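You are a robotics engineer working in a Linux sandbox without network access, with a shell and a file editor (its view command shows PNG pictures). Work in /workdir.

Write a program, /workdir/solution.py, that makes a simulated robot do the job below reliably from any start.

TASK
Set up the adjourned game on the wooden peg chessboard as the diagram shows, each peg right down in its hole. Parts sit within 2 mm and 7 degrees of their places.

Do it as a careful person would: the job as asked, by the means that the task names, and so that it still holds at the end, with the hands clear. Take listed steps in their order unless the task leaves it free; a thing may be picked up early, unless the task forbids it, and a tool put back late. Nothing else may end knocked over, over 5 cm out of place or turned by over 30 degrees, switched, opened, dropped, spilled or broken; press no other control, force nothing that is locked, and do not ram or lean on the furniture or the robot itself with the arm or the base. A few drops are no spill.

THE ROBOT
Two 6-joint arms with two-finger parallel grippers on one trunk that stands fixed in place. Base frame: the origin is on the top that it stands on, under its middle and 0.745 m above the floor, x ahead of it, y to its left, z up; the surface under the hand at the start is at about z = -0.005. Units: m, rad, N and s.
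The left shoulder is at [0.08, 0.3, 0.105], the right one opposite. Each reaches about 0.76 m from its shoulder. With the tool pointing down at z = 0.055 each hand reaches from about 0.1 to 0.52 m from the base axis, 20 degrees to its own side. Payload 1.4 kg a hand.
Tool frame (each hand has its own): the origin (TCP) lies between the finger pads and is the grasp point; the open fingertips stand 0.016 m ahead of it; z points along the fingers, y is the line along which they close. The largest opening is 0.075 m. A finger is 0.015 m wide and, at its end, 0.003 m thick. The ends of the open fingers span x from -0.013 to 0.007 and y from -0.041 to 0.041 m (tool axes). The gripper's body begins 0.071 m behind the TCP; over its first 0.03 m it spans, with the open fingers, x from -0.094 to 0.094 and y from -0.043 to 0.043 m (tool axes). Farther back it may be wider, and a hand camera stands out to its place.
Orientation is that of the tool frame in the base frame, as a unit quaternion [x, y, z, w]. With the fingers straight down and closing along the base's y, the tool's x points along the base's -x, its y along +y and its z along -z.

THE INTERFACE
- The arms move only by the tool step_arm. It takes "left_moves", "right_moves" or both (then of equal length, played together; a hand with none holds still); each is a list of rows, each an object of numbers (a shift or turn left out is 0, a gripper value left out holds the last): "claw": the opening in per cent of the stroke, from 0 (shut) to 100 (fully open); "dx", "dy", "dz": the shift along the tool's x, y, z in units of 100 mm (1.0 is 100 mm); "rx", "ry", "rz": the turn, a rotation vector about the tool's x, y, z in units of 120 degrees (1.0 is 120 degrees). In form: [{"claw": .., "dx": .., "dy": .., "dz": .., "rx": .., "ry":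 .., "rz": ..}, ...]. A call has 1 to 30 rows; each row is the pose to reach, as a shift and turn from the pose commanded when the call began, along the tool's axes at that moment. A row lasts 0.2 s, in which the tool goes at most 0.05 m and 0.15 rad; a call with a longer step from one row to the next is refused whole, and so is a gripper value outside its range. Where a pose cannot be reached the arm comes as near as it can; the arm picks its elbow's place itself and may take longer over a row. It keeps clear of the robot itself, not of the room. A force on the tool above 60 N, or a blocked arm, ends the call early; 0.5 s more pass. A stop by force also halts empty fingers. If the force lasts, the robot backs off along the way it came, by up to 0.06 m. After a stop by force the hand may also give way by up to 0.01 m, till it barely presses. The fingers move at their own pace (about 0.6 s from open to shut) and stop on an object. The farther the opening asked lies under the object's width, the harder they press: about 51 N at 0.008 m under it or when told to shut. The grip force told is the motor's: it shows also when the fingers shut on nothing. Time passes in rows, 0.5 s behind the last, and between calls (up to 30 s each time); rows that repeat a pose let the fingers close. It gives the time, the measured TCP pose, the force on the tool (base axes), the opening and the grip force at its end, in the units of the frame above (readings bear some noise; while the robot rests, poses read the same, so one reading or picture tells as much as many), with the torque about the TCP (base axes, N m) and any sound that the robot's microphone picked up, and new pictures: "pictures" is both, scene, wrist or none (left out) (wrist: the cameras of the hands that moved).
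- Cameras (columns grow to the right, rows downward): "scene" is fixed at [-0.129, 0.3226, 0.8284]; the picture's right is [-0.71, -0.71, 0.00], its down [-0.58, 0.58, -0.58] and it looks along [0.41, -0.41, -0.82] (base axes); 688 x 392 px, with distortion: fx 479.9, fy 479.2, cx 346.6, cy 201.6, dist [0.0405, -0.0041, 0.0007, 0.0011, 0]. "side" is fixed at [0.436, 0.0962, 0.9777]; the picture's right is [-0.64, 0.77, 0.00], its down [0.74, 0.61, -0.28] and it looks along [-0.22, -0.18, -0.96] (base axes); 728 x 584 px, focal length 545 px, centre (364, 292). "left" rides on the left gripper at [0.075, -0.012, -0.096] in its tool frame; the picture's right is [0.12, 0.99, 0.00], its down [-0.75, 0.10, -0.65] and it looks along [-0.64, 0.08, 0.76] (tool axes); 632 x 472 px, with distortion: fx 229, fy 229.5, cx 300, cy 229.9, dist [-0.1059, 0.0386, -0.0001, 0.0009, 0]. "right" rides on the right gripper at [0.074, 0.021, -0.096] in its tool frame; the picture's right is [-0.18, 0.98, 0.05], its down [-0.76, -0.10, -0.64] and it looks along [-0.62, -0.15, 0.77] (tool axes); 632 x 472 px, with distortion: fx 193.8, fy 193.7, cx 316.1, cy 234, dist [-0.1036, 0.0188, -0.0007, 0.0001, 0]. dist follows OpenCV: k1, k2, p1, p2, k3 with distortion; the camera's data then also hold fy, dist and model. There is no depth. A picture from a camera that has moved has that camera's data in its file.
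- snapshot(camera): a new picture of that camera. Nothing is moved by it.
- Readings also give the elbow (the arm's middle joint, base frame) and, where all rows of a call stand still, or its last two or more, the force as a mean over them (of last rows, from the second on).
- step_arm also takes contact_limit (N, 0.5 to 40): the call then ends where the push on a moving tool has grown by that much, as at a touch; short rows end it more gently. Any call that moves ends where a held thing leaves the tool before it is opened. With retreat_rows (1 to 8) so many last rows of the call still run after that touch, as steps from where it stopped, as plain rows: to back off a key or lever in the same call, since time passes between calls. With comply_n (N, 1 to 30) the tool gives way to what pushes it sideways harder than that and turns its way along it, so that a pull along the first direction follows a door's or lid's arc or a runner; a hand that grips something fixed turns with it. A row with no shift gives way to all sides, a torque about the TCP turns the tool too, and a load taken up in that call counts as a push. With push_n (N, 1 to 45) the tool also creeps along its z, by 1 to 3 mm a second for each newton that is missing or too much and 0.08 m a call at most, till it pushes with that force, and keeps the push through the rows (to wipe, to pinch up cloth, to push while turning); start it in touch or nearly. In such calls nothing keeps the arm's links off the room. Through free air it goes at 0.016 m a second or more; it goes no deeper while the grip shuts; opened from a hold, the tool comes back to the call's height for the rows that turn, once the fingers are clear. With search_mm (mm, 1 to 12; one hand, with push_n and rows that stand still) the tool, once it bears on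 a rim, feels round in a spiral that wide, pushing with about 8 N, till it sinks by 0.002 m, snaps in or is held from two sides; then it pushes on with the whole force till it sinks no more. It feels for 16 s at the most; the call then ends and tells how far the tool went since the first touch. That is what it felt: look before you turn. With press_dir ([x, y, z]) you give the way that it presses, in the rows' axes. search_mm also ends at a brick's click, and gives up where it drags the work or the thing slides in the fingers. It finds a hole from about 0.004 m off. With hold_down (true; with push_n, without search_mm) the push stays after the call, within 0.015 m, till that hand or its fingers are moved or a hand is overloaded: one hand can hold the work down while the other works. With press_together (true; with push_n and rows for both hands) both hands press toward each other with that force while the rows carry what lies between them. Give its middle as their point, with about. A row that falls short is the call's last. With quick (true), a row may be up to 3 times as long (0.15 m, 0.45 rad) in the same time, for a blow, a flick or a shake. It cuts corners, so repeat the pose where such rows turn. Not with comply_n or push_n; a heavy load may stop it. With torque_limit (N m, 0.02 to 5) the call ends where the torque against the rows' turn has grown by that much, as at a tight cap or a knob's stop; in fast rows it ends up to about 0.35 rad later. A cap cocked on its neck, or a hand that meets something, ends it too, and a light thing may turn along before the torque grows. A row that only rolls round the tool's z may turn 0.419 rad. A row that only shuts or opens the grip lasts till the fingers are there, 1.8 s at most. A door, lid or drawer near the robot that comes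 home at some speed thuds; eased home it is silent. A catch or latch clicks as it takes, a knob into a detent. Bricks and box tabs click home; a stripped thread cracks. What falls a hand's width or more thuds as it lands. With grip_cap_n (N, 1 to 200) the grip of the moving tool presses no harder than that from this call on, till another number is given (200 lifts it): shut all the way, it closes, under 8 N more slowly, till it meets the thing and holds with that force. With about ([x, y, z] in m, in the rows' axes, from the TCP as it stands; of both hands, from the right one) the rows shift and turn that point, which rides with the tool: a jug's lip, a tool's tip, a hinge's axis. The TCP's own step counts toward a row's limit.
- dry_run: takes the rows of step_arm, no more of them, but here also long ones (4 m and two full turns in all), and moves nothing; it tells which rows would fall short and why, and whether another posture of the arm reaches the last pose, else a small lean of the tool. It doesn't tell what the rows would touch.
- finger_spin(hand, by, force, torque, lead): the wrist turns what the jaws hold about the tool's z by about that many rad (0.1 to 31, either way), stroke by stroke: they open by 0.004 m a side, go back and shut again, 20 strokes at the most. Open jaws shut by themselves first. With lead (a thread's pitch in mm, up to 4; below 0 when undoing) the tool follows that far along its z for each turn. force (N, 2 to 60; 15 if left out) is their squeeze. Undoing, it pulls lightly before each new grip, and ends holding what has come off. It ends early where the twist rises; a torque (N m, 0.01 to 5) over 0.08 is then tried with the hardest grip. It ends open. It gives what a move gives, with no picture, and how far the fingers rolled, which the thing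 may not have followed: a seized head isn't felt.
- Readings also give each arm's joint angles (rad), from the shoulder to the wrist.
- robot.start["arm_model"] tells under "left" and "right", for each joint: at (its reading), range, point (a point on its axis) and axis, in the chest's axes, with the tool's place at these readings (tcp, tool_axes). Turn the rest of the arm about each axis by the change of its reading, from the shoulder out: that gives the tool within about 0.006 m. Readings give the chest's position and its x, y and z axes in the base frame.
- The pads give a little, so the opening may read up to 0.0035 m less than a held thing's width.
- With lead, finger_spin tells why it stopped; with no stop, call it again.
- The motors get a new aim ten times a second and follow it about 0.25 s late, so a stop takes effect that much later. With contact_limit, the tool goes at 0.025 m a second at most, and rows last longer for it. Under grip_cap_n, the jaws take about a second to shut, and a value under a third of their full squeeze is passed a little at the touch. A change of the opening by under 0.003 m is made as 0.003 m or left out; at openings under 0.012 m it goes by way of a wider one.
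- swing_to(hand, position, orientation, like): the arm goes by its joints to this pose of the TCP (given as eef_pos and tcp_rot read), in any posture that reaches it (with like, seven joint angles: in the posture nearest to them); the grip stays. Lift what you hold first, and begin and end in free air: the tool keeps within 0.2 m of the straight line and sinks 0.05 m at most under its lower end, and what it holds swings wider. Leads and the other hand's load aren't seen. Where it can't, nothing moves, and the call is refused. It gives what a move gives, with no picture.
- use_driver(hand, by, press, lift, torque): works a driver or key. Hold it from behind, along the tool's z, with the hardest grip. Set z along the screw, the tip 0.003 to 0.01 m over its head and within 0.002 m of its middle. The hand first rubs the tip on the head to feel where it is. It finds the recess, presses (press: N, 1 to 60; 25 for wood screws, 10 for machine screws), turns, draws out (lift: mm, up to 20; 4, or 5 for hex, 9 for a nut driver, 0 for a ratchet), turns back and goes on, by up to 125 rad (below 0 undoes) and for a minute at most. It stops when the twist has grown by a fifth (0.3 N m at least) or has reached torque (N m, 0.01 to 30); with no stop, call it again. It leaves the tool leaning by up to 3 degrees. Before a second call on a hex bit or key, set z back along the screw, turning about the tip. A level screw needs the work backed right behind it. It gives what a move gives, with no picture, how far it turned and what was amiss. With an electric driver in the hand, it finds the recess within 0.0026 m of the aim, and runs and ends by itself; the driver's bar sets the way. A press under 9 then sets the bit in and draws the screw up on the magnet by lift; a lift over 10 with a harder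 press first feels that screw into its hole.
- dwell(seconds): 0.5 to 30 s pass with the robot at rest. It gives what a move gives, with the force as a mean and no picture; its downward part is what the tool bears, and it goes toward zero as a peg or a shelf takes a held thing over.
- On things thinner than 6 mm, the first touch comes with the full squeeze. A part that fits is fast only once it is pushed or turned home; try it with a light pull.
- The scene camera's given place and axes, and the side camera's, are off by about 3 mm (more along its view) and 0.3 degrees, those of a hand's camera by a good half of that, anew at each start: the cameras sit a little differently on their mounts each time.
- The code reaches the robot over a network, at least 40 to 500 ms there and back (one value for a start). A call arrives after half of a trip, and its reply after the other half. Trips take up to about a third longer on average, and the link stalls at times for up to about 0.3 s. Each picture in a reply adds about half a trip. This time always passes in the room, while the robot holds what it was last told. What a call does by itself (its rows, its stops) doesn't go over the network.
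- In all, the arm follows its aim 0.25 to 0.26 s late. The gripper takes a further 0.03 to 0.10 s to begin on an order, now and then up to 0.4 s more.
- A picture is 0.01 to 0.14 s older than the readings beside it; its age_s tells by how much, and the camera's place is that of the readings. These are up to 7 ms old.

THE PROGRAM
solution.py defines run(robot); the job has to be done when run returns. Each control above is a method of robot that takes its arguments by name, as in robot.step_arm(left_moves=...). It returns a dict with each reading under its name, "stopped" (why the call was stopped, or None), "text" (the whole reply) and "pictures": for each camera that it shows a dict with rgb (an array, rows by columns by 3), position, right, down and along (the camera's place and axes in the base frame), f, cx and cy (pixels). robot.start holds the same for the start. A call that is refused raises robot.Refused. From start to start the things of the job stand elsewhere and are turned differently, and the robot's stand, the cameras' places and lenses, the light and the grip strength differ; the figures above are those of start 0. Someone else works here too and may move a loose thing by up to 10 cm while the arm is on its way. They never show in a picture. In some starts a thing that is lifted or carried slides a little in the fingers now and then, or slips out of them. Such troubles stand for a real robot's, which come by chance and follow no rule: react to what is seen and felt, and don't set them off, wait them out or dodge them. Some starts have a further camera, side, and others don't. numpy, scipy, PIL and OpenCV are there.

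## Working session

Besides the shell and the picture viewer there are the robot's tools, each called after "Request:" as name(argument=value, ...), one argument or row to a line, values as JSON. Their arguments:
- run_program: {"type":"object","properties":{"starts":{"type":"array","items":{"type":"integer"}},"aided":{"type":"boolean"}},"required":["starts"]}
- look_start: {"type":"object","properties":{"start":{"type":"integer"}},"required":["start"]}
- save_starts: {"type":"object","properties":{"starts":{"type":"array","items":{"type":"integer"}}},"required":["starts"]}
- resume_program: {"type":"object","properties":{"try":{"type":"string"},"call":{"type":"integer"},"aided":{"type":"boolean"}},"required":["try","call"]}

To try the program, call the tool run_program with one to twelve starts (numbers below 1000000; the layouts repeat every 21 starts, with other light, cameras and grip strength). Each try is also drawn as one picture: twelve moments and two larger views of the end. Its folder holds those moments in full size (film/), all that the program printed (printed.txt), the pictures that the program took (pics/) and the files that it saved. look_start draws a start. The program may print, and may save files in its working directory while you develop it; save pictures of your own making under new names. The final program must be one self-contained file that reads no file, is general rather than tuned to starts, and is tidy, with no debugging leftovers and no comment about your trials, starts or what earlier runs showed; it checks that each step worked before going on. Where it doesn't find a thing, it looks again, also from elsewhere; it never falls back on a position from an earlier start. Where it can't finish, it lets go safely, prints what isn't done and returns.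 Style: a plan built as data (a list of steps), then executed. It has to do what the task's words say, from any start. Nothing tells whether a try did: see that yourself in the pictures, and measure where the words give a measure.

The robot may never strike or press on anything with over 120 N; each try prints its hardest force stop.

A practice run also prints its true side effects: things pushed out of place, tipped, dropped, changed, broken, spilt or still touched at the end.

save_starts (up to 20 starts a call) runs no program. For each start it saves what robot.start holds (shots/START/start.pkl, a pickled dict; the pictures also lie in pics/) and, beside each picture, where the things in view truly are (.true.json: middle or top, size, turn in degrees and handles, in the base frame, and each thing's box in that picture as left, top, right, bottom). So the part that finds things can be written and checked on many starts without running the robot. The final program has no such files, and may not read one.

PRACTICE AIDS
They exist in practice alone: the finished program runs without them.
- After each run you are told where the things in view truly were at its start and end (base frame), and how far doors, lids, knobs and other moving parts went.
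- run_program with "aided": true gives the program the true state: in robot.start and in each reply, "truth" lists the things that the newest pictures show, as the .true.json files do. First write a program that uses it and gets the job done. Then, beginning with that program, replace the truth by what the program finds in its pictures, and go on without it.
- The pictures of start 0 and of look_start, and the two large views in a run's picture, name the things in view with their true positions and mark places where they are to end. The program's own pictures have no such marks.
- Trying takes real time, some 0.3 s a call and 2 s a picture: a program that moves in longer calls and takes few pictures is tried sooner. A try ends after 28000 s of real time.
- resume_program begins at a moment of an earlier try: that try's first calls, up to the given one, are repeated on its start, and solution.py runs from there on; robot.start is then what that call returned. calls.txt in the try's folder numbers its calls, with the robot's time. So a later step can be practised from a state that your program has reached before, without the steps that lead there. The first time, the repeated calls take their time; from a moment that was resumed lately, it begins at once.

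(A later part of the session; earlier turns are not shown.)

Request:
run_program(
  starts=[0,2,3,7,9,10,13,14,17,18],
  aided=true,
)

```text
start 0: the program ran to its end; ended at 157 s after 81 calls; force stops 0; side effects: none; picture: runs/015_start0/film.png
truly, at the start (base frame, m): wooden peg chessboard middle [0.334, -0.044, 0.006], turned -90.0 degrees; cream peg king middle [0.129, 0.223, 0.003], turned 7.0 degrees; cream peg queen middle [0.177, -0.125, 0.004], turned -157.0 degrees; cream peg rook middle [0.452, 0.202, 0.018], turned -31.0 degrees; cream peg bishop middle [0.226, 0.149, 0.026], turned -133.0 degrees; cream peg knight middle [0.363, 0.27, 0.019], turned 94.0 degrees; cream peg pawn middle [0.077, 0.032, 0.015], turned 67.0 degrees; cream peg pawn middle [0.44, 0.148, 0.015], turned -176.0 degrees; cream peg pawn middle [0.269, 0.19, 0.015], turned -134.0 degrees; red peg king middle [0.321, -0.34, 0.003], turned -169.0 degrees; red peg queen middle [0.139, 0.065, 0.004], turned 84.0 degrees; red peg rook middle [0.17, -0.306, 0.018], turned 75.0 degrees; red peg bishop middle [0.267, -0.322, 0.021], turned -1.0 degrees; red peg knight middle [0.44, -0.214, 0.019], turned 40.0 degrees; red peg pawn middle [0.372, -0.309, 0.015], turned 6.0 degrees; red peg pawn middle [0.237, -0.304, 0.003], turned 1.0 degrees
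truly, at the end (base frame, m): wooden peg chessboard middle [0.334, -0.044, 0.006], turned -90.0 degrees; cream peg king middle [0.129, 0.223, 0.003], turned 7.0 degrees; cream peg queen middle [0.177, -0.125, 0.004], turned -157.0 degrees; cream peg rook middle [0.452, 0.202, 0.018], turned -31.0 degrees; cream peg bishop middle [0.226, 0.149, 0.026], turned -133.0 degrees; cream peg knight middle [0.363, 0.27, 0.019], turned 94.0 degrees; cream peg pawn middle [0.077, 0.032, 0.015], turned 67.0 degrees; cream peg pawn middle [0.44, 0.148, 0.015], turned -176.0 degrees; cream peg pawn middle [0.269, 0.19, 0.015], turned -134.0 degrees; red peg king middle [0.321, -0.34, 0.003], turned -169.0 degrees; red peg queen middle [0.139, 0.065, 0.004], turned 84.0 degrees; red peg rook middle [0.17, -0.306, 0.018], turned 75.0 degrees; red peg bishop middle [0.267, -0.322, 0.021], turned -1.0 degrees; red peg knight middle [0.44, -0.214, 0.019], turned 40.0 degrees; red peg pawn middle [0.372, -0.309, 0.015], turned 6.0 degrees; red peg pawn middle [0.237, -0.304, 0.003], turned 1.0 degrees
c37 v13 LRLLLLLLRRRRrR
c45 v16 Llr
c81 v33 LlllllllLrRrrrRrR
c81 v33 True -89
c81 v33 real 153 cpu 18

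start 2: the program ran to its end; ended at 169 s after 78 calls; force stops 0; side effects: none; picture: runs/015_start2/film.png
truly, at the start (base frame, m): wooden peg chessboard middle [0.348, -0.081, 0.01], turned -98.0 degrees; cream peg king middle [0.35, 0.189, 0.007], turned -68.0 degrees; cream peg queen middle [0.399, 0.186, 0.007], turned 167.0 degrees; cream peg rook middle [0.484, 0.096, 0.021], turned -77.0 degrees; cream peg bishop middle [0.447, 0.139, 0.024], turned 46.0 degrees; cream peg knight middle [0.189, 0.152, 0.022], turned 87.0 degrees; cream peg pawn middle [0.445, 0.211, 0.018], turned -127.0 degrees; cream peg pawn middle [0.215, 0.079, 0.018], turned 99.0 degrees; cream peg pawn middle [0.18, 0.03, 0.018], turned 126.0 degrees; red peg king middle [0.335, -0.333, 0.007], turned 83.0 degrees; red peg queen middle [0.114, -0.039, 0.007], turned -17.0 degrees; red peg rook middle [0.334, -0.213, 0.015], turned -16.0 degrees; red peg bishop middle [0.264, -0.414, 0.024], turned 57.0 degrees; red peg knight middle [0.488, -0.237, 0.022], turned -130.0 degrees; red peg pawn middle [0.455, -0.359, 0.018], turned -104.0 degrees; red peg pawn middle [0.14, -0.197, 0.018], turned 54.0 degrees
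truly, at the end (base frame, m): wooden peg chessboard middle [0.348, -0.081, 0.01], turned -98.0 degrees; cream peg king middle [0.35, 0.189, 0.007], turned -68.0 degrees; cream peg queen middle [0.399, 0.186, 0.007], turned 167.0 degrees; cream peg rook middle [0.484, 0.096, 0.021], turned -77.0 degrees; cream peg bishop middle [0.447, 0.139, 0.024], turned 46.0 degrees; cream peg knight middle [0.189, 0.152, 0.022], turned 87.0 degrees; cream peg pawn middle [0.445, 0.211, 0.018], turned -127.0 degrees; cream peg pawn middle [0.215, 0.079, 0.018], turned 99.0 degrees; cream peg pawn middle [0.18, 0.03, 0.018], turned 126.0 degrees; red peg king middle [0.335, -0.333, 0.007], turned 83.0 degrees; red peg queen middle [0.114, -0.039, 0.007], turned -17.0 degrees; red peg rook middle [0.334, -0.213, 0.015], turned -16.0 degrees; red peg bishop middle [0.264, -0.414, 0.024], turned 57.0 degrees; red peg knight middle [0.488, -0.237, 0.022], turned -130.0 degrees; red peg pawn middle [0.455, -0.359, 0.018], turned -104.0 degrees; red peg pawn middle [0.14, -0.197, 0.018], turned 54.0 degrees
c36 v13 RRLLLLLLLRRRRR
c44 v16 LRr
c78 v32 lLllLRrRRrrRrrRR
c78 v32 True -97
c78 v32 real 159 cpu 18

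start 3: the program ran to its end; ended at 149 s after 77 calls; force stops 0; side effects: none; picture: runs/015_start3/film.png
truly, at the start (base frame, m): wooden peg chessboard middle [0.3, -0.04, 0.006], turned -96.0 degrees; cream peg king middle [0.261, 0.225, 0.003], turned 75.0 degrees; cream peg queen middle [0.21, 0.115, 0.004], turned 25.0 degrees; cream peg rook middle [0.426, 0.115, 0.017], turned 111.0 degrees; cream peg bishop middle [0.377, 0.219, 0.021], turned 22.0 degrees; cream peg knight middle [0.156, -0.028, 0.019], turned -82.0 degrees; cream peg pawn middle [0.194, 0.195, 0.015], turned 82.0 degrees; cream peg pawn middle [0.149, 0.082, 0.015], turned -116.0 degrees; cream peg pawn middle [0.168, 0.147, 0.015], turned -34.0 degrees; red peg king middle [0.098, 0.001, 0.003], turned 135.0 degrees; red peg queen middle [0.238, -0.178, 0.004], turned -85.0 degrees; red peg rook middle [0.143, -0.127, 0.017], turned 158.0 degrees; red peg bishop middle [0.411, -0.302, 0.021], turned 143.0 degrees; red peg knight middle [0.066, -0.141, 0.019], turned 65.0 degrees; red peg pawn middle [0.145, -0.296, 0.015], turned 135.0 degrees; red peg pawn middle [0.227, -0.348, 0.015], turned 129.0 degrees
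truly, at the end (base frame, m): wooden peg chessboard middle [0.3, -0.04, 0.006], turned -96.0 degrees; cream peg king middle [0.261, 0.225, 0.003], turned 75.0 degrees; cream peg queen middle [0.21, 0.115, 0.004], turned 25.0 degrees; cream peg rook middle [0.426, 0.115, 0.017], turned 111.0 degrees; cream peg bishop middle [0.377, 0.219, 0.021], turned 22.0 degrees; cream peg knight middle [0.156, -0.028, 0.019], turned -82.0 degrees; cream peg pawn middle [0.194, 0.195, 0.015], turned 82.0 degrees; cream peg pawn middle [0.149, 0.082, 0.015], turned -116.0 degrees; cream peg pawn middle [0.168, 0.147, 0.015], turned -34.0 degrees; red peg king middle [0.098, 0.001, 0.003], turned 135.0 degrees; red peg queen middle [0.238, -0.178, 0.004], turned -85.0 degrees; red peg rook middle [0.143, -0.127, 0.017], turned 158.0 degrees; red peg bishop middle [0.411, -0.302, 0.021], turned 143.0 degrees; red peg knight middle [0.066, -0.141, 0.019], turned 65.0 degrees; red peg pawn middle [0.145, -0.296, 0.015], turned 135.0 degrees; red peg pawn middle [0.227, -0.348, 0.015], turned 129.0 degrees
c37 v13 LRLLLLLLRRRRrR
c44 v16 lll
c77 v32 LlLllLLlLRrrRrrR
c77 v32 True -97
c77 v32 real 144 cpu 17

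start 7: the program ran to its end; ended at 173 s after 81 calls; force stops 0; side effects: none; picture: runs/015_start7/film.png
truly, at the start (base frame, m): wooden peg chessboard middle [0.341, -0.028, 0.01], turned -86.0 degrees; cream peg king middle [0.13, 0.047, 0.007], turned 110.0 degrees; cream peg queen middle [0.149, 0.109, 0.008], turned 53.0 degrees; cream peg rook middle [0.187, 0.225, 0.022], turned -55.0 degrees; cream peg bishop middle [0.254, 0.238, 0.025], turned 0.0 degrees; cream peg knight middle [0.179, -0.023, 0.023], turned -146.0 degrees; cream peg pawn middle [0.451, 0.181, 0.019], turned 29.0 degrees; cream peg pawn middle [0.389, 0.258, 0.019], turned -56.0 degrees; cream peg pawn middle [0.361, 0.153, 0.024], turned 158.0 degrees; red peg king middle [0.174, -0.111, 0.007], turned -31.0 degrees; red peg queen middle [0.292, -0.355, 0.008], turned 4.0 degrees; red peg rook middle [0.108, -0.13, 0.022], turned 12.0 degrees; red peg bishop middle [0.232, -0.233, 0.007], turned 91.0 degrees; red peg knight middle [0.394, -0.364, 0.023], turned -14.0 degrees; red peg pawn middle [0.344, -0.332, 0.019], turned 173.0 degrees; red peg pawn middle [0.389, -0.3, 0.019], turned 83.0 degrees
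truly, at the end (base frame, m): wooden peg chessboard middle [0.341, -0.028, 0.01], turned -86.0 degrees; cream peg king middle [0.13, 0.047, 0.007], turned 110.0 degrees; cream peg queen middle [0.149, 0.109, 0.008], turned 53.0 degrees; cream peg rook middle [0.187, 0.225, 0.022], turned -55.0 degrees; cream peg bishop middle [0.254, 0.238, 0.025], turned 0.0 degrees; cream peg knight middle [0.179, -0.023, 0.023], turned -146.0 degrees; cream peg pawn middle [0.451, 0.181, 0.019], turned 29.0 degrees; cream peg pawn middle [0.389, 0.258, 0.019], turned -56.0 degrees; cream peg pawn middle [0.361, 0.153, 0.024], turned 158.0 degrees; red peg king middle [0.174, -0.111, 0.007], turned -31.0 degrees; red peg queen middle [0.292, -0.355, 0.008], turned 4.0 degrees; red peg rook middle [0.108, -0.13, 0.022], turned 12.0 degrees; red peg bishop middle [0.232, -0.233, 0.007], turned 91.0 degrees; red peg knight middle [0.394, -0.364, 0.023], turned -14.0 degrees; red peg pawn middle [0.344, -0.332, 0.019], turned 173.0 degrees; red peg pawn middle [0.389, -0.3, 0.019], turned 83.0 degrees
c37 v13 LRLLLLLLRRRRRR
c45 v16 Llr
c81 v33 LlLllLLlrrrrrRRRR
c81 v33 True -84
c81 v33 real 149 cpu 17

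start 9: the program ran to its end; ended at 154 s after 77 calls; force stops 0; side effects: none; picture: runs/015_start9/film.png
truly, at the start (base frame, m): wooden peg chessboard middle [0.324, -0.013, 0.005], turned -96.0 degrees; cream peg king middle [0.089, 0.011, 0.002], turned 37.0 degrees; cream peg queen middle [0.144, 0.288, 0.002], turned -176.0 degrees; cream peg rook middle [0.419, 0.141, 0.016], turned -164.0 degrees; cream peg bishop middle [0.3, 0.261, 0.008], turned -173.0 degrees; cream peg knight middle [0.53, 0.18, 0.017], turned 107.0 degrees; cream peg pawn middle [0.411, 0.206, 0.013], turned -117.0 degrees; cream peg pawn middle [0.125, 0.149, 0.013], turned -15.0 degrees; cream peg pawn middle [0.363, 0.261, 0.013], turned 36.0 degrees; red peg king middle [0.257, -0.255, 0.002], turned 103.0 degrees; red peg queen middle [0.414, -0.232, 0.002], turned -80.0 degrees; red peg rook middle [0.366, -0.338, 0.016], turned 125.0 degrees; red peg bishop middle [0.266, -0.339, 0.02], turned 139.0 degrees; red peg knight middle [0.414, -0.185, 0.017], turned 44.0 degrees; red peg pawn middle [0.118, -0.136, 0.013], turned -121.0 degrees; red peg pawn middle [0.186, -0.239, 0.013], turned -96.0 degrees
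truly, at the end (base frame, m): wooden peg chessboard middle [0.324, -0.013, 0.005], turned -96.0 degrees; cream peg king middle [0.089, 0.011, 0.002], turned 37.0 degrees; cream peg queen middle [0.144, 0.288, 0.002], turned -176.0 degrees; cream peg rook middle [0.419, 0.141, 0.016], turned -164.0 degrees; cream peg bishop middle [0.3, 0.261, 0.008], turned -173.0 degrees; cream peg knight middle [0.53, 0.18, 0.017], turned 107.0 degrees; cream peg pawn middle [0.411, 0.206, 0.013], turned -117.0 degrees; cream peg pawn middle [0.125, 0.149, 0.013], turned -15.0 degrees; cream peg pawn middle [0.363, 0.261, 0.013], turned 36.0 degrees; red peg king middle [0.257, -0.255, 0.002], turned 103.0 degrees; red peg queen middle [0.414, -0.232, 0.002], turned -80.0 degrees; red peg rook middle [0.366, -0.338, 0.016], turned 125.0 degrees; red peg bishop middle [0.266, -0.339, 0.02], turned 139.0 degrees; red peg knight middle [0.414, -0.185, 0.017], turned 44.0 degrees; red peg pawn middle [0.118, -0.136, 0.013], turned -121.0 degrees; red peg pawn middle [0.186, -0.239, 0.013], turned -96.0 degrees
c37 v13 LRLLLLLLRRRRRR
c45 v16 lrr
c77 v31 LlLLllllRrRrrrr
c77 v31 True -98
c77 v31 real 153 cpu 18

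start 10: the program ran to its end; ended at 176 s after 80 calls; force stops 0; side effects: none; picture: runs/015_start10/film.png
truly, at the start (base frame, m): wooden peg chessboard middle [0.354, -0.082, 0.003], turned -91.0 degrees; cream peg king middle [0.431, 0.083, 0.0], turned -63.0 degrees; cream peg queen middle [0.421, 0.255, 0.001], turned 119.0 degrees; cream peg rook middle [0.433, 0.145, 0.001], turned -80.0 degrees; cream peg bishop middle [0.117, 0.048, 0.018], turned -178.0 degrees; cream peg knight middle [0.152, 0.044, 0.016], turned 2.0 degrees; cream peg pawn middle [0.391, 0.201, 0.012], turned 31.0 degrees; cream peg pawn middle [0.285, 0.195, 0.012], turned 118.0 degrees; cream peg pawn middle [0.081, 0.101, 0.012], turned 126.0 degrees; red peg king middle [0.177, -0.098, 0.0], turned 168.0 degrees; red peg queen middle [0.312, -0.363, 0.001], turned -146.0 degrees; red peg rook middle [0.16, -0.235, 0.015], turned 86.0 degrees; red peg bishop middle [0.523, -0.333, 0.018], turned -114.0 degrees; red peg knight middle [0.466, -0.376, 0.016], turned -83.0 degrees; red peg pawn middle [0.388, -0.398, 0.012], turned -110.0 degrees; red peg pawn middle [0.355, -0.244, 0.017], turned 7.0 degrees
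truly, at the end (base frame, m): wooden peg chessboard middle [0.354, -0.082, 0.003], turned -91.0 degrees; cream peg king middle [0.431, 0.083, 0.0], turned -63.0 degrees; cream peg queen middle [0.421, 0.255, 0.001], turned 119.0 degrees; cream peg rook middle [0.433, 0.145, 0.001], turned -80.0 degrees; cream peg bishop middle [0.117, 0.048, 0.018], turned -178.0 degrees; cream peg knight middle [0.152, 0.044, 0.016], turned 2.0 degrees; cream peg pawn middle [0.391, 0.201, 0.012], turned 31.0 degrees; cream peg pawn middle [0.285, 0.195, 0.012], turned 118.0 degrees; cream peg pawn middle [0.081, 0.101, 0.012], turned 126.0 degrees; red peg king middle [0.177, -0.098, 0.0], turned 168.0 degrees; red peg queen middle [0.312, -0.363, 0.001], turned -146.0 degrees; red peg rook middle [0.16, -0.235, 0.015], turned 86.0 degrees; red peg bishop middle [0.523, -0.333, 0.018], turned -114.0 degrees; red peg knight middle [0.466, -0.376, 0.016], turned -83.0 degrees; red peg pawn middle [0.388, -0.398, 0.012], turned -110.0 degrees; red peg pawn middle [0.355, -0.244, 0.017], turned 7.0 degrees
c37 v13 LRLLLLLLRRRRRR
c44 v16 LlL
c80 v33 lLlllLlLlLrRrrRrR
c80 v33 True -91
c80 v33 real 155 cpu 18

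start 13: the program ran to its end; ended at 154 s after 80 calls; force stops 0; side effects: none; picture: runs/015_start13/film.png
truly, at the start (base frame, m): wooden peg chessboard middle [0.338, -0.057, 0.004], turned -91.0 degrees; cream peg king middle [0.313, 0.073, 0.013], turned -18.0 degrees; cream peg queen middle [0.169, -0.009, 0.001], turned -11.0 degrees; cream peg rook middle [0.122, -0.061, 0.015], turned 46.0 degrees; cream peg bishop middle [0.513, 0.168, 0.019], turned -102.0 degrees; cream peg knight middle [0.47, 0.187, 0.017], turned 98.0 degrees; cream peg pawn middle [0.209, 0.116, 0.012], turned -51.0 degrees; cream peg pawn middle [0.197, 0.205, 0.012], turned -129.0 degrees; cream peg pawn middle [0.142, 0.083, 0.012], turned 62.0 degrees; red peg king middle [0.296, -0.356, 0.001], turned -67.0 degrees; red peg queen middle [0.263, -0.301, 0.001], turned -57.0 degrees; red peg rook middle [0.491, -0.162, 0.015], turned -180.0 degrees; red peg bishop middle [0.429, -0.324, 0.019], turned -5.0 degrees; red peg knight middle [0.089, -0.119, 0.017], turned 48.0 degrees; red peg pawn middle [0.463, -0.253, 0.012], turned -151.0 degrees; red peg pawn middle [0.487, -0.3, 0.012], turned 136.0 degrees
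truly, at the end (base frame, m): wooden peg chessboard middle [0.338, -0.057, 0.004], turned -91.0 degrees; cream peg king middle [0.313, 0.073, 0.013], turned -18.0 degrees; cream peg queen middle [0.169, -0.009, 0.001], turned -11.0 degrees; cream peg rook middle [0.122, -0.061, 0.015], turned 46.0 degrees; cream peg bishop middle [0.513, 0.168, 0.019], turned -102.0 degrees; cream peg knight middle [0.47, 0.187, 0.017], turned 98.0 degrees; cream peg pawn middle [0.209, 0.116, 0.012], turned -51.0 degrees; cream peg pawn middle [0.197, 0.205, 0.012], turned -129.0 degrees; cream peg pawn middle [0.142, 0.083, 0.012], turned 62.0 degrees; red peg king middle [0.296, -0.356, 0.001], turned -67.0 degrees; red peg queen middle [0.263, -0.301, 0.001], turned -57.0 degrees; red peg rook middle [0.491, -0.162, 0.015], turned -180.0 degrees; red peg bishop middle [0.429, -0.324, 0.019], turned -5.0 degrees; red peg knight middle [0.089, -0.119, 0.017], turned 48.0 degrees; red peg pawn middle [0.463, -0.253, 0.012], turned -151.0 degrees; red peg pawn middle [0.487, -0.3, 0.012], turned 136.0 degrees
c37 v13 LRLLLLLLRRRRRR
c44 v16 Rrr
c80 v33 lllLlLrrRrrrrRRRr
c80 v33 True -90
c80 v33 real 151 cpu 19

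start 14: the program ran to its end; ended at 159 s after 79 calls; force stops 0; side effects: none; picture: runs/015_start14/film.png
truly, at the start (base frame, m): wooden peg chessboard middle [0.333, -0.18, 0.003], turned -82.0 degrees; cream peg king middle [0.318, 0.08, 0.001], turned -81.0 degrees; cream peg queen middle [0.083, -0.074, 0.001], turned -147.0 degrees; cream peg rook middle [0.481, 0.11, 0.015], turned 118.0 degrees; cream peg bishop middle [0.435, 0.005, 0.018], turned -147.0 degrees; cream peg knight middle [0.149, -0.138, 0.016], turned 169.0 degrees; cream peg pawn middle [0.058, -0.133, 0.012], turned 6.0 degrees; cream peg pawn middle [0.172, 0.005, 0.012], turned 71.0 degrees; cream peg pawn middle [0.152, 0.063, 0.012], turned -20.0 degrees; red peg king middle [0.168, -0.483, 0.001], turned -124.0 degrees; red peg queen middle [0.16, -0.305, 0.001], turned 152.0 degrees; red peg rook middle [0.402, -0.322, 0.015], turned 37.0 degrees; red peg bishop middle [0.27, -0.528, 0.018], turned -72.0 degrees; red peg knight middle [0.463, -0.42, 0.016], turned 89.0 degrees; red peg pawn middle [0.246, -0.475, 0.012], turned -10.0 degrees; red peg pawn middle [0.451, -0.317, 0.012], turned 48.0 degrees
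truly, at the end (base frame, m): wooden peg chessboard middle [0.333, -0.18, 0.003], turned -82.0 degrees; cream peg king middle [0.318, 0.08, 0.001], turned -81.0 degrees; cream peg queen middle [0.083, -0.074, 0.001], turned -147.0 degrees; cream peg rook middle [0.481, 0.11, 0.015], turned 118.0 degrees; cream peg bishop middle [0.435, 0.005, 0.018], turned -147.0 degrees; cream peg knight middle [0.149, -0.138, 0.016], turned 169.0 degrees; cream peg pawn middle [0.058, -0.133, 0.012], turned 6.0 degrees; cream peg pawn middle [0.172, 0.005, 0.012], turned 71.0 degrees; cream peg pawn middle [0.152, 0.063, 0.012], turned -20.0 degrees; red peg king middle [0.168, -0.483, 0.001], turned -124.0 degrees; red peg queen middle [0.16, -0.305, 0.001], turned 152.0 degrees; red peg rook middle [0.402, -0.322, 0.015], turned 37.0 degrees; red peg bishop middle [0.27, -0.528, 0.018], turned -72.0 degrees; red peg knight middle [0.463, -0.42, 0.016], turned 89.0 degrees; red peg pawn middle [0.246, -0.475, 0.012], turned -10.0 degrees; red peg pawn middle [0.451, -0.317, 0.012], turned 48.0 degrees
c36 v13 RRLLLLLLLRRRRR
c42 v16 Rrr
c79 v33 lLlRRRrRrrrRRRRrR
c79 v33 True -80
c79 v33 real 158 cpu 19

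start 17: the program ran to its end; ended at 157 s after 79 calls; force stops 0; side effects: none; picture: runs/015_start17/film.png
truly, at the start (base frame, m): wooden peg chessboard middle [0.312, -0.02, 0.006], turned -95.0 degrees; cream peg king middle [0.14, -0.002, 0.003], turned -144.0 degrees; cream peg queen middle [0.216, 0.258, 0.003], turned -162.0 degrees; cream peg rook middle [0.5, 0.238, 0.017], turned 1.0 degrees; cream peg bishop middle [0.084, 0.14, 0.021], turned -47.0 degrees; cream peg knight middle [0.285, 0.245, 0.019], turned -165.0 degrees; cream peg pawn middle [0.377, 0.115, 0.003], turned 36.0 degrees; cream peg pawn middle [0.086, 0.095, 0.014], turned 37.0 degrees; cream peg pawn middle [0.327, 0.253, 0.014], turned 62.0 degrees; red peg king middle [0.423, -0.338, 0.003], turned 40.0 degrees; red peg queen middle [0.116, -0.178, 0.003], turned -47.0 degrees; red peg rook middle [0.407, -0.238, 0.017], turned 60.0 degrees; red peg bishop middle [0.085, 0.017, 0.021], turned -56.0 degrees; red peg knight middle [0.234, -0.336, 0.019], turned 167.0 degrees; red peg pawn middle [0.346, -0.155, 0.01], turned -148.0 degrees; red peg pawn middle [0.274, -0.304, 0.014], turned 162.0 degrees
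truly, at the end (base frame, m): wooden peg chessboard middle [0.312, -0.02, 0.006], turned -95.0 degrees; cream peg king middle [0.14, -0.002, 0.003], turned -144.0 degrees; cream peg queen middle [0.216, 0.258, 0.003], turned -162.0 degrees; cream peg rook middle [0.5, 0.238, 0.017], turned 1.0 degrees; cream peg bishop middle [0.084, 0.14, 0.021], turned -47.0 degrees; cream peg knight middle [0.285, 0.245, 0.019], turned -165.0 degrees; cream peg pawn middle [0.377, 0.115, 0.003], turned 36.0 degrees; cream peg pawn middle [0.086, 0.095, 0.014], turned 37.0 degrees; cream peg pawn middle [0.327, 0.253, 0.014], turned 62.0 degrees; red peg king middle [0.423, -0.338, 0.003], turned 40.0 degrees; red peg queen middle [0.116, -0.178, 0.003], turned -47.0 degrees; red peg rook middle [0.407, -0.238, 0.017], turned 60.0 degrees; red peg bishop middle [0.085, 0.017, 0.021], turned -56.0 degrees; red peg knight middle [0.234, -0.336, 0.019], turned 167.0 degrees; red peg pawn middle [0.346, -0.155, 0.01], turned -148.0 degrees; red peg pawn middle [0.274, -0.304, 0.014], turned 162.0 degrees
c37 v13 LRLLLLLLRRRRRR
c45 v16 llR
c79 v32 LLlLlllrRrrrrrRR
c79 v32 True -95
c79 v32 real 155 cpu 18

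start 18: the program ran to its end; ended at 153 s after 79 calls; force stops 0; side effects: none; picture: runs/015_start18/film.png
truly, at the start (base frame, m): wooden peg chessboard middle [0.336, -0.082, 0.003], turned -87.0 degrees; cream peg king middle [0.183, 0.127, 0.0], turned -62.0 degrees; cream peg queen middle [0.465, 0.221, 0.001], turned 43.0 degrees; cream peg rook middle [0.097, 0.052, 0.015], turned -33.0 degrees; cream peg bishop middle [0.13, 0.165, 0.018], turned 62.0 degrees; cream peg knight middle [0.496, 0.109, 0.016], turned -174.0 degrees; cream peg pawn middle [0.168, 0.044, 0.012], turned 38.0 degrees; cream peg pawn middle [0.356, 0.17, 0.012], turned 62.0 degrees; cream peg pawn middle [0.443, 0.087, 0.012], turned -24.0 degrees; red peg king middle [0.322, -0.231, 0.0], turned -93.0 degrees; red peg queen middle [0.144, -0.347, 0.001], turned -33.0 degrees; red peg rook middle [0.203, -0.401, 0.015], turned 124.0 degrees; red peg bishop middle [0.298, -0.405, 0.018], turned -24.0 degrees; red peg knight middle [0.346, -0.39, 0.016], turned 59.0 degrees; red peg pawn middle [0.433, -0.252, 0.012], turned 127.0 degrees; red peg pawn middle [0.441, -0.34, 0.012], turned 67.0 degrees
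truly, at the end (base frame, m): wooden peg chessboard middle [0.336, -0.082, 0.003], turned -87.0 degrees; cream peg king middle [0.183, 0.127, 0.0], turned -62.0 degrees; cream peg queen middle [0.465, 0.221, 0.001], turned 43.0 degrees; cream peg rook middle [0.097, 0.052, 0.015], turned -33.0 degrees; cream peg bishop middle [0.13, 0.165, 0.018], turned 62.0 degrees; cream peg knight middle [0.496, 0.109, 0.016], turned -174.0 degrees; cream peg pawn middle [0.168, 0.044, 0.012], turned 38.0 degrees; cream peg pawn middle [0.356, 0.17, 0.012], turned 62.0 degrees; cream peg pawn middle [0.443, 0.087, 0.012], turned -24.0 degrees; red peg king middle [0.322, -0.231, 0.0], turned -93.0 degrees; red peg queen middle [0.144, -0.347, 0.001], turned -33.0 degrees; red peg rook middle [0.203, -0.401, 0.015], turned 124.0 degrees; red peg bishop middle [0.298, -0.405, 0.018], turned -24.0 degrees; red peg knight middle [0.346, -0.39, 0.016], turned 59.0 degrees; red peg pawn middle [0.433, -0.252, 0.012], turned 127.0 degrees; red peg pawn middle [0.441, -0.34, 0.012], turned 67.0 degrees
c37 v13 LRLLLLLLRRRRRR
c44 v16 Rrr
c79 v32 LlLlrRRrRrrRrRrr
c79 v32 True -86
c79 v32 real 140 cpu 17
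```

```bash
cd /workdir && wc -l src/*.py dev/*.py && cat build.py
```

```text
   144 src/10_geometry.py
   141 src/20_shapes.py
   163 src/30_view.py
    95 src/35_reading.py
   105 src/50_scene.py
   204 src/60_arm.py
    43 src/70_survey.py
   103 src/90_job.py
    16 dev/a.py
    22 dev/b.py
    40 dev/brd.py
    35 dev/common.py
    32 dev/data.py
    34 dev/devlog.py
    10 dev/ed.py
    26 dev/fake.py
    52 dev/geo.py
     0 dev/hooks.py
    14 dev/plot.py
    79 dev/rig.py
    10 dev/shapes.py
   998 dev/sol.py
  1032 dev/soldev.py
  3398 total
import glob,sys
s=''.join(open(f).read() for f in sorted(glob.glob('/workdir/src/*.py')))
open('/workdir/dev/sol.py','w').write(s)
dev=s+open('/workdir/dev/devlog.py').read().replace("exec(open('/workdir/dev/hooks.py').read())",open('/workdir/dev/hooks.py').read())
open('/workdir/dev/soldev.py','w').write(dev)
if 'lib' not in sys.argv: open('/workdir/solution.py','w').write(s if 'final' in sys.argv else dev)
```

```bash
cd /workdir && cat src/10_geometry.py src/20_shapes.py
```

```text
"""Sets up the position that the diagram shows on the peg chessboard.

Everything is measured with the two hand cameras. The world frame lies close to the base
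frame, with z = 0 on the table; the board's checker pattern ties both arms to it.
Lengths are in metres and angles in radians unless a comment says otherwise.
"""
import itertools
from dataclasses import dataclass, field, replace

import cv2
import numpy as np
from scipy import ndimage
from scipy.optimize import least_squares, linear_sum_assignment
from scipy.spatial import cKDTree
from scipy.spatial.transform import Rotation

MM = 1e-3
DEG = np.pi / 180
X, Y, Z = np.eye(3)
inv = np.linalg.inv


class Failed(Exception):
    """A step did not have the result it should have."""


# ---------------------------------------------------------------- geometry

def length(v):
    return np.sqrt(np.einsum("...i,...i", v, v))


def unit(v):
    return v / (length(v)[..., None] + 1e-12)


def vec(*parts):
    return np.stack(np.broadcast_arrays(*parts), -1).astype(float)


def pose(rotation=np.eye(3), position=np.zeros(3)):
    """Homogeneous transform; leading axes of the arguments give a stack of them."""
    shape = np.broadcast_shapes(np.shape(rotation)[:-2], np.shape(position)[:-1])
    result = np.zeros(shape + (4, 4))
    result[..., :3, :3], result[..., :3, 3], result[..., 3, 3] = rotation, position, 1
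    return result


def shift(x=0.0, y=0.0, z=0.0):
    return pose(position=vec(x, y, z))


def turn(axis, angle):
    cross = np.cross(np.eye(3), axis)
    angle = np.asarray(angle, float)[..., None, None]
    return pose(np.eye(3) + np.sin(angle) * cross + (1 - np.cos(angle)) * (cross @ cross))


def nudge(six):
    """Transform from a rotation vector followed by a shift."""
    return pose(cv2.Rodrigues(np.array(six[:3], float))[0], six[3:])


def rotation_vector(frame):
    return Rotation.from_matrix(frame[..., :3, :3]).as_rotvec()


def origin(frame):
    return frame[..., :3, 3]


def apply(frame, points):
    """Points of a frame in its parent; a stack of frames takes a list of points."""
    offset = origin(frame) if frame.ndim == 2 else origin(frame)[..., None, :]
    return np.asarray(points) @ np.swapaxes(frame[..., :3, :3], -1, -2) + offset


def heading(v):
    return np.arctan2(v[..., 1], v[..., 0])


def grid(xs, ys, z=0.0):
    """Points of a plane, as rows (y) by columns (x) by 3."""
    return vec(np.asarray(xs)[None, :], np.asarray(ys)[:, None], z)


def combinations(*choices):
    """One flat array per list of choices, covering every combination."""
    return [a.ravel() for a in np.meshgrid(*choices, indexing="ij")]


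# ---------------------------------------------------------------- arm kinematics

HANDS = ("left", "right")
ARM_BASE = {"left": np.array([0.06, 0.3, 0.0]), "right": np.array([0.06, -0.3, 0.0])}
SHOULDER = (0.02, 0.105)            # outward and upward from the arm's base
UPPER_ARM = 0.264
FOREARM = np.hypot(0.245, 0.06)
FOREARM_BEND = np.arctan2(0.06, 0.245)
WRIST_LINK = 0.074
WRIST_CENTRE = np.array([-0.044, 0.0, -0.1663])     # in the tool frame
DOWN = np.diag([-1.0, 1.0, -1.0, 1.0])
# Joints: swivel, shoulder, elbow, wrist pitch, wrist side tilt, roll.
JOINT_MIN = np.array([-2.2, -1.5, 0.45, -1.53, -1.45, -2.04])
JOINT_MAX = np.array([2.2, 2.0, 3.0, 1.53, 1.45, 2.04])
DEAD_BAND = np.array([5, 15, 9, 13, 10, 8]) * 1e-3    # how far friction lets a joint trail


def forward(q):
    """Tool pose, and the places of shoulder, elbow and both wrist joints, from the arm's base."""
    swivel, shoulder, elbow, pitch, side, roll = np.moveaxis(np.asarray(q, float), -1, 0)
    pitch = shoulder + elbow + pitch
    out, up = SHOULDER
    joints = []
    for link, angle in ((0.0, shoulder), (UPPER_ARM, shoulder),
                        (FOREARM, shoulder + elbow - FOREARM_BEND), (WRIST_LINK, pitch)):
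        out, up = out + link * np.sin(angle), up + link * np.cos(angle)
        joints.append(vec(out * np.cos(swivel), out * np.sin(swivel), up))
    tool = turn(Z, swivel) @ turn(Y, pitch - np.pi) @ turn(X, side) @ turn(Z, roll) @ DOWN
    tool[..., :3, 3] = joints[-1] - tool[..., :3, :3] @ WRIST_CENTRE
    return tool, np.stack(joints, -2)


def inverse(tool):
    """Joint angles for a tool pose given from the arm's base; see joint_margin for validity."""
    wrist = origin(tool) + tool[..., :3, :3] @ WRIST_CENTRE
    swivel = heading(wrist)
    m = turn(Z, -swivel) @ tool @ DOWN
    pitch = np.arctan2(m[..., 0, 2], m[..., 2, 2])
    side = -np.arcsin(np.clip(m[..., 1, 2], -1, 1))
    roll = np.arctan2(m[..., 1, 0], m[..., 1, 1])
    out = length(wrist[..., :2]) + WRIST_LINK * np.sin(pitch) - SHOULDER[0]
    up = wrist[..., 2] + WRIST_LINK * np.cos(pitch) - SHOULDER[1]
    cosine = (out ** 2 + up ** 2 - UPPER_ARM ** 2 - FOREARM ** 2) / (2 * UPPER_ARM * FOREARM)
    bend = np.arccos(np.clip(cosine, -1, 1))
    shoulder = np.arctan2(out, up) - np.arctan2(FOREARM * np.sin(bend),
                                                UPPER_ARM + FOREARM * np.cos(bend))
    elbow = bend + FOREARM_BEND
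    return vec(swivel, shoulder, elbow, pitch + np.pi - shoulder - elbow, side, roll)


def joint_margin(q):
    """Angle left to the nearest joint limit; below zero the pose is out of reach."""
    return np.minimum(q - JOINT_MIN, JOINT_MAX - q).min(-1)


# ---------------------------------------------------------------- shapes

SQUARE = 0.026
BOARD_SIZE = np.array([0.236, 0.236, 0.022])
RACK_SIZE = np.array([0.16, 0.08, 0.014])
CARD_SQUARE = 0.0324
CARD_LEAN = 60 * DEG
PEG = 0.009
COLOURS = ("cream", "red")

# Turned outlines as (height over the peg's tip, radius) in mm.
FOOT = [(0, 1.3), (4, 2.75), (8.9, 2.75), (9, 9.7), (11.6, 10), (13.6, 8.3), (15.2, 8.5),
        (17.2, 6.7)]
PROFILES = {kind: np.array(FOOT + upper) * MM for kind, upper in {
    "pawn": [(20, 4.9), (25.9, 3.7), (26, 6.1), (27.5, 6.1), (28.3, 3.3), (30.2, 4.9),
             (33.3, 5.7), (36.2, 4.9), (38.2, 2.9), (39, 0.5)],
    "rook": [(32.5, 5.8), (34, 7.4), (45, 7.4)],
    "knight": [(19, 6.7)],
    "bishop": [(20, 5.4), (31.7, 3.9), (32, 6.8), (33.5, 6.8), (34, 3.7), (37, 5.4), (41, 6.15),
               (45, 4.6), (49.3, 1.4), (50.4, 1.8), (52, 0.5)],
    "queen": [(20.5, 5.4), (37.2, 4), (37.5, 7), (39, 7), (39.5, 4), (44, 4.6), (51, 6.8),
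              (52.5, 6.7), (53.8, 1.4), (55.5, 1.7), (57, 0.5)],
    "king": [(20.5, 5.5), (39.7, 4.2), (40, 7), (41.5, 7), (42, 4.2), (46, 4.9), (53, 6.7),
             (54.3, 6), (55.5, 1.8), (60, 2.4), (64, 1.4)]}.items()}
# The knight's head: convex (forward, height) outlines in mm of a slab 10 mm thick.
HORSE = [[(-6.4, 19), (-7.6, 29), (-7.2, 33.6), (1.9, 31.2), (6.4, 23.5), (6.4, 19)],
         [(-7.4, 31), (-6.9, 36), (-3.9, 42.7), (2, 47), (3.3, 43.8), (1.9, 31)],
         [(0, 34), (3.3, 43.8), (9.9, 36.4), (10, 34), (8, 33)]]
KINDS = tuple(PROFILES)
HEIGHT = {kind: PROFILES[kind][-1, 0] for kind in KINDS} | {"knight": 0.047}


def convex_parts(kind):
    """Point sets whose convex hulls together make up a piece."""
    angles = np.linspace(0, 2 * np.pi, 24, endpoint=False)
    rings = [vec(r * np.cos(angles), r * np.sin(angles), h) for h, r in PROFILES[kind]]
    parts = [np.vstack(pair) for pair in zip(rings, rings[1:])]
    if kind == "knight":
        parts += [np.array([(x, y, z) for x, z in part for y in (-5, 5)]) * MM for part in HORSE]
    return parts


PARTS = {kind: convex_parts(kind) for kind in KINDS}


@dataclass(eq=False)
class Piece:
    """A chessman. Its frame has the origin at the peg's tip, z up its axis, x to a knight's nose."""
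    colour: str
    kind: str
    frame: np.ndarray
    score: float = 0.0

    def __str__(self):
        return f"{self.colour} {self.kind}"

    @property
    def axis(self):
        return self.frame[:3, 2]

    @property
    def middle(self):
        return self.at(HEIGHT[self.kind] / 2)

    @property
    def upright(self):
        return self.axis[2] > np.cos(25 * DEG)

    def at(self, height):
        return origin(self.frame) + np.multiply.outer(height, self.axis)

    def moved(self, transform):
        return replace(self, frame=transform @ self.frame)

    def spheres(self):
        heights = np.linspace(0.002, HEIGHT[self.kind] - 0.005, 7)
        return self.at(heights), np.interp(heights, [0.002, 0.008, 0.014, 0.02],
                                           [0.003, 0.01, 0.01, 0.007])

    def distance(self, points):
        x, y, z = np.moveaxis(apply(inv(self.frame), points), -1, 0)
        radial, top = np.hypot(x, y), HEIGHT[self.kind]
        head = np.hypot(np.maximum(abs(x - 0.0012) - 0.004, 0), y) - 0.0055 \
            if self.kind == "knight" else radial - 0.007
        parts = ((radial - 0.003, 0.0, PEG), (radial - 0.01, PEG, 0.015), (head, 0.015, top))
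        return np.min([rounded_max(out, np.maximum(low - z, z - high))
                       for out, low, high in parts], 0)


def rounded_max(*gaps):
    """Signed distance to a solid from the distances beyond its perpendicular faces."""
    return np.sqrt(sum(np.maximum(g, 0) ** 2 for g in gaps)) + np.minimum(np.max(gaps, 0), 0)


@dataclass
class Box:
    """A block whose frame lies in the middle of its top face."""
    frame: np.ndarray
    size: np.ndarray

    def distance(self, points):
        half = np.asarray(self.size) / 2
        beyond = abs(apply(inv(self.frame), points) + Z * half) - half
        return rounded_max(*np.moveaxis(beyond, -1, 0))


@dataclass
class Rod:
    start: np.ndarray
    end: np.ndarray
    radius: float

    def distance(self, points):
        span, offset = self.end - self.start, points - self.start
        along = np.clip((offset * span).sum(-1) / (span * span).sum(-1), 0, 1)
        return length(offset - along[..., None] * span) - self.radius


# A finger's section along the tool's z: (z, back edge x, thickness). Its front is flat.
FINGER = np.array([(-55, -94, 26), (-45, -80, 21.5), (-38, -65, 18.5), (-22, -45, 11.7),
                   (-11, -33.7, 7), (16, -6, 2.7)]) * MM
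FINGER_FRONT = 0.007
FINGER_TIP = 0.016
STROKE = 0.075
# Spheres (x, y, z, radius) round the gripper's body, its motor and the camera's bracket.
HAND_BODY = np.array([(x, y, -74, 19) for x in (-8, -32, -56, -79) for y in (-30, 0, 30)]
                     + [(-44, 0, -z, 34) for z in (105, 135, 166)]
                     + [(x, 0, -100, 10) for x in (10, 30, 50)]) * MM


def finger_points(opening, levels, spacing):
    """Points on both faces of the finger on the tool's +y side."""
    points = []
    for z in levels:
        back, thickness = (np.interp(z, FINGER[:, 0], FINGER[:, k]) for k in (1, 2))
        count = 2 + int((FINGER_FRONT - back) / (spacing + 0.2 * (FINGER_TIP - z)))
        points += [(x, opening / 2 + y, z) for x in np.linspace(back, FINGER_FRONT, count)
                   for y in (0, thickness)]
    return np.array(points)
```

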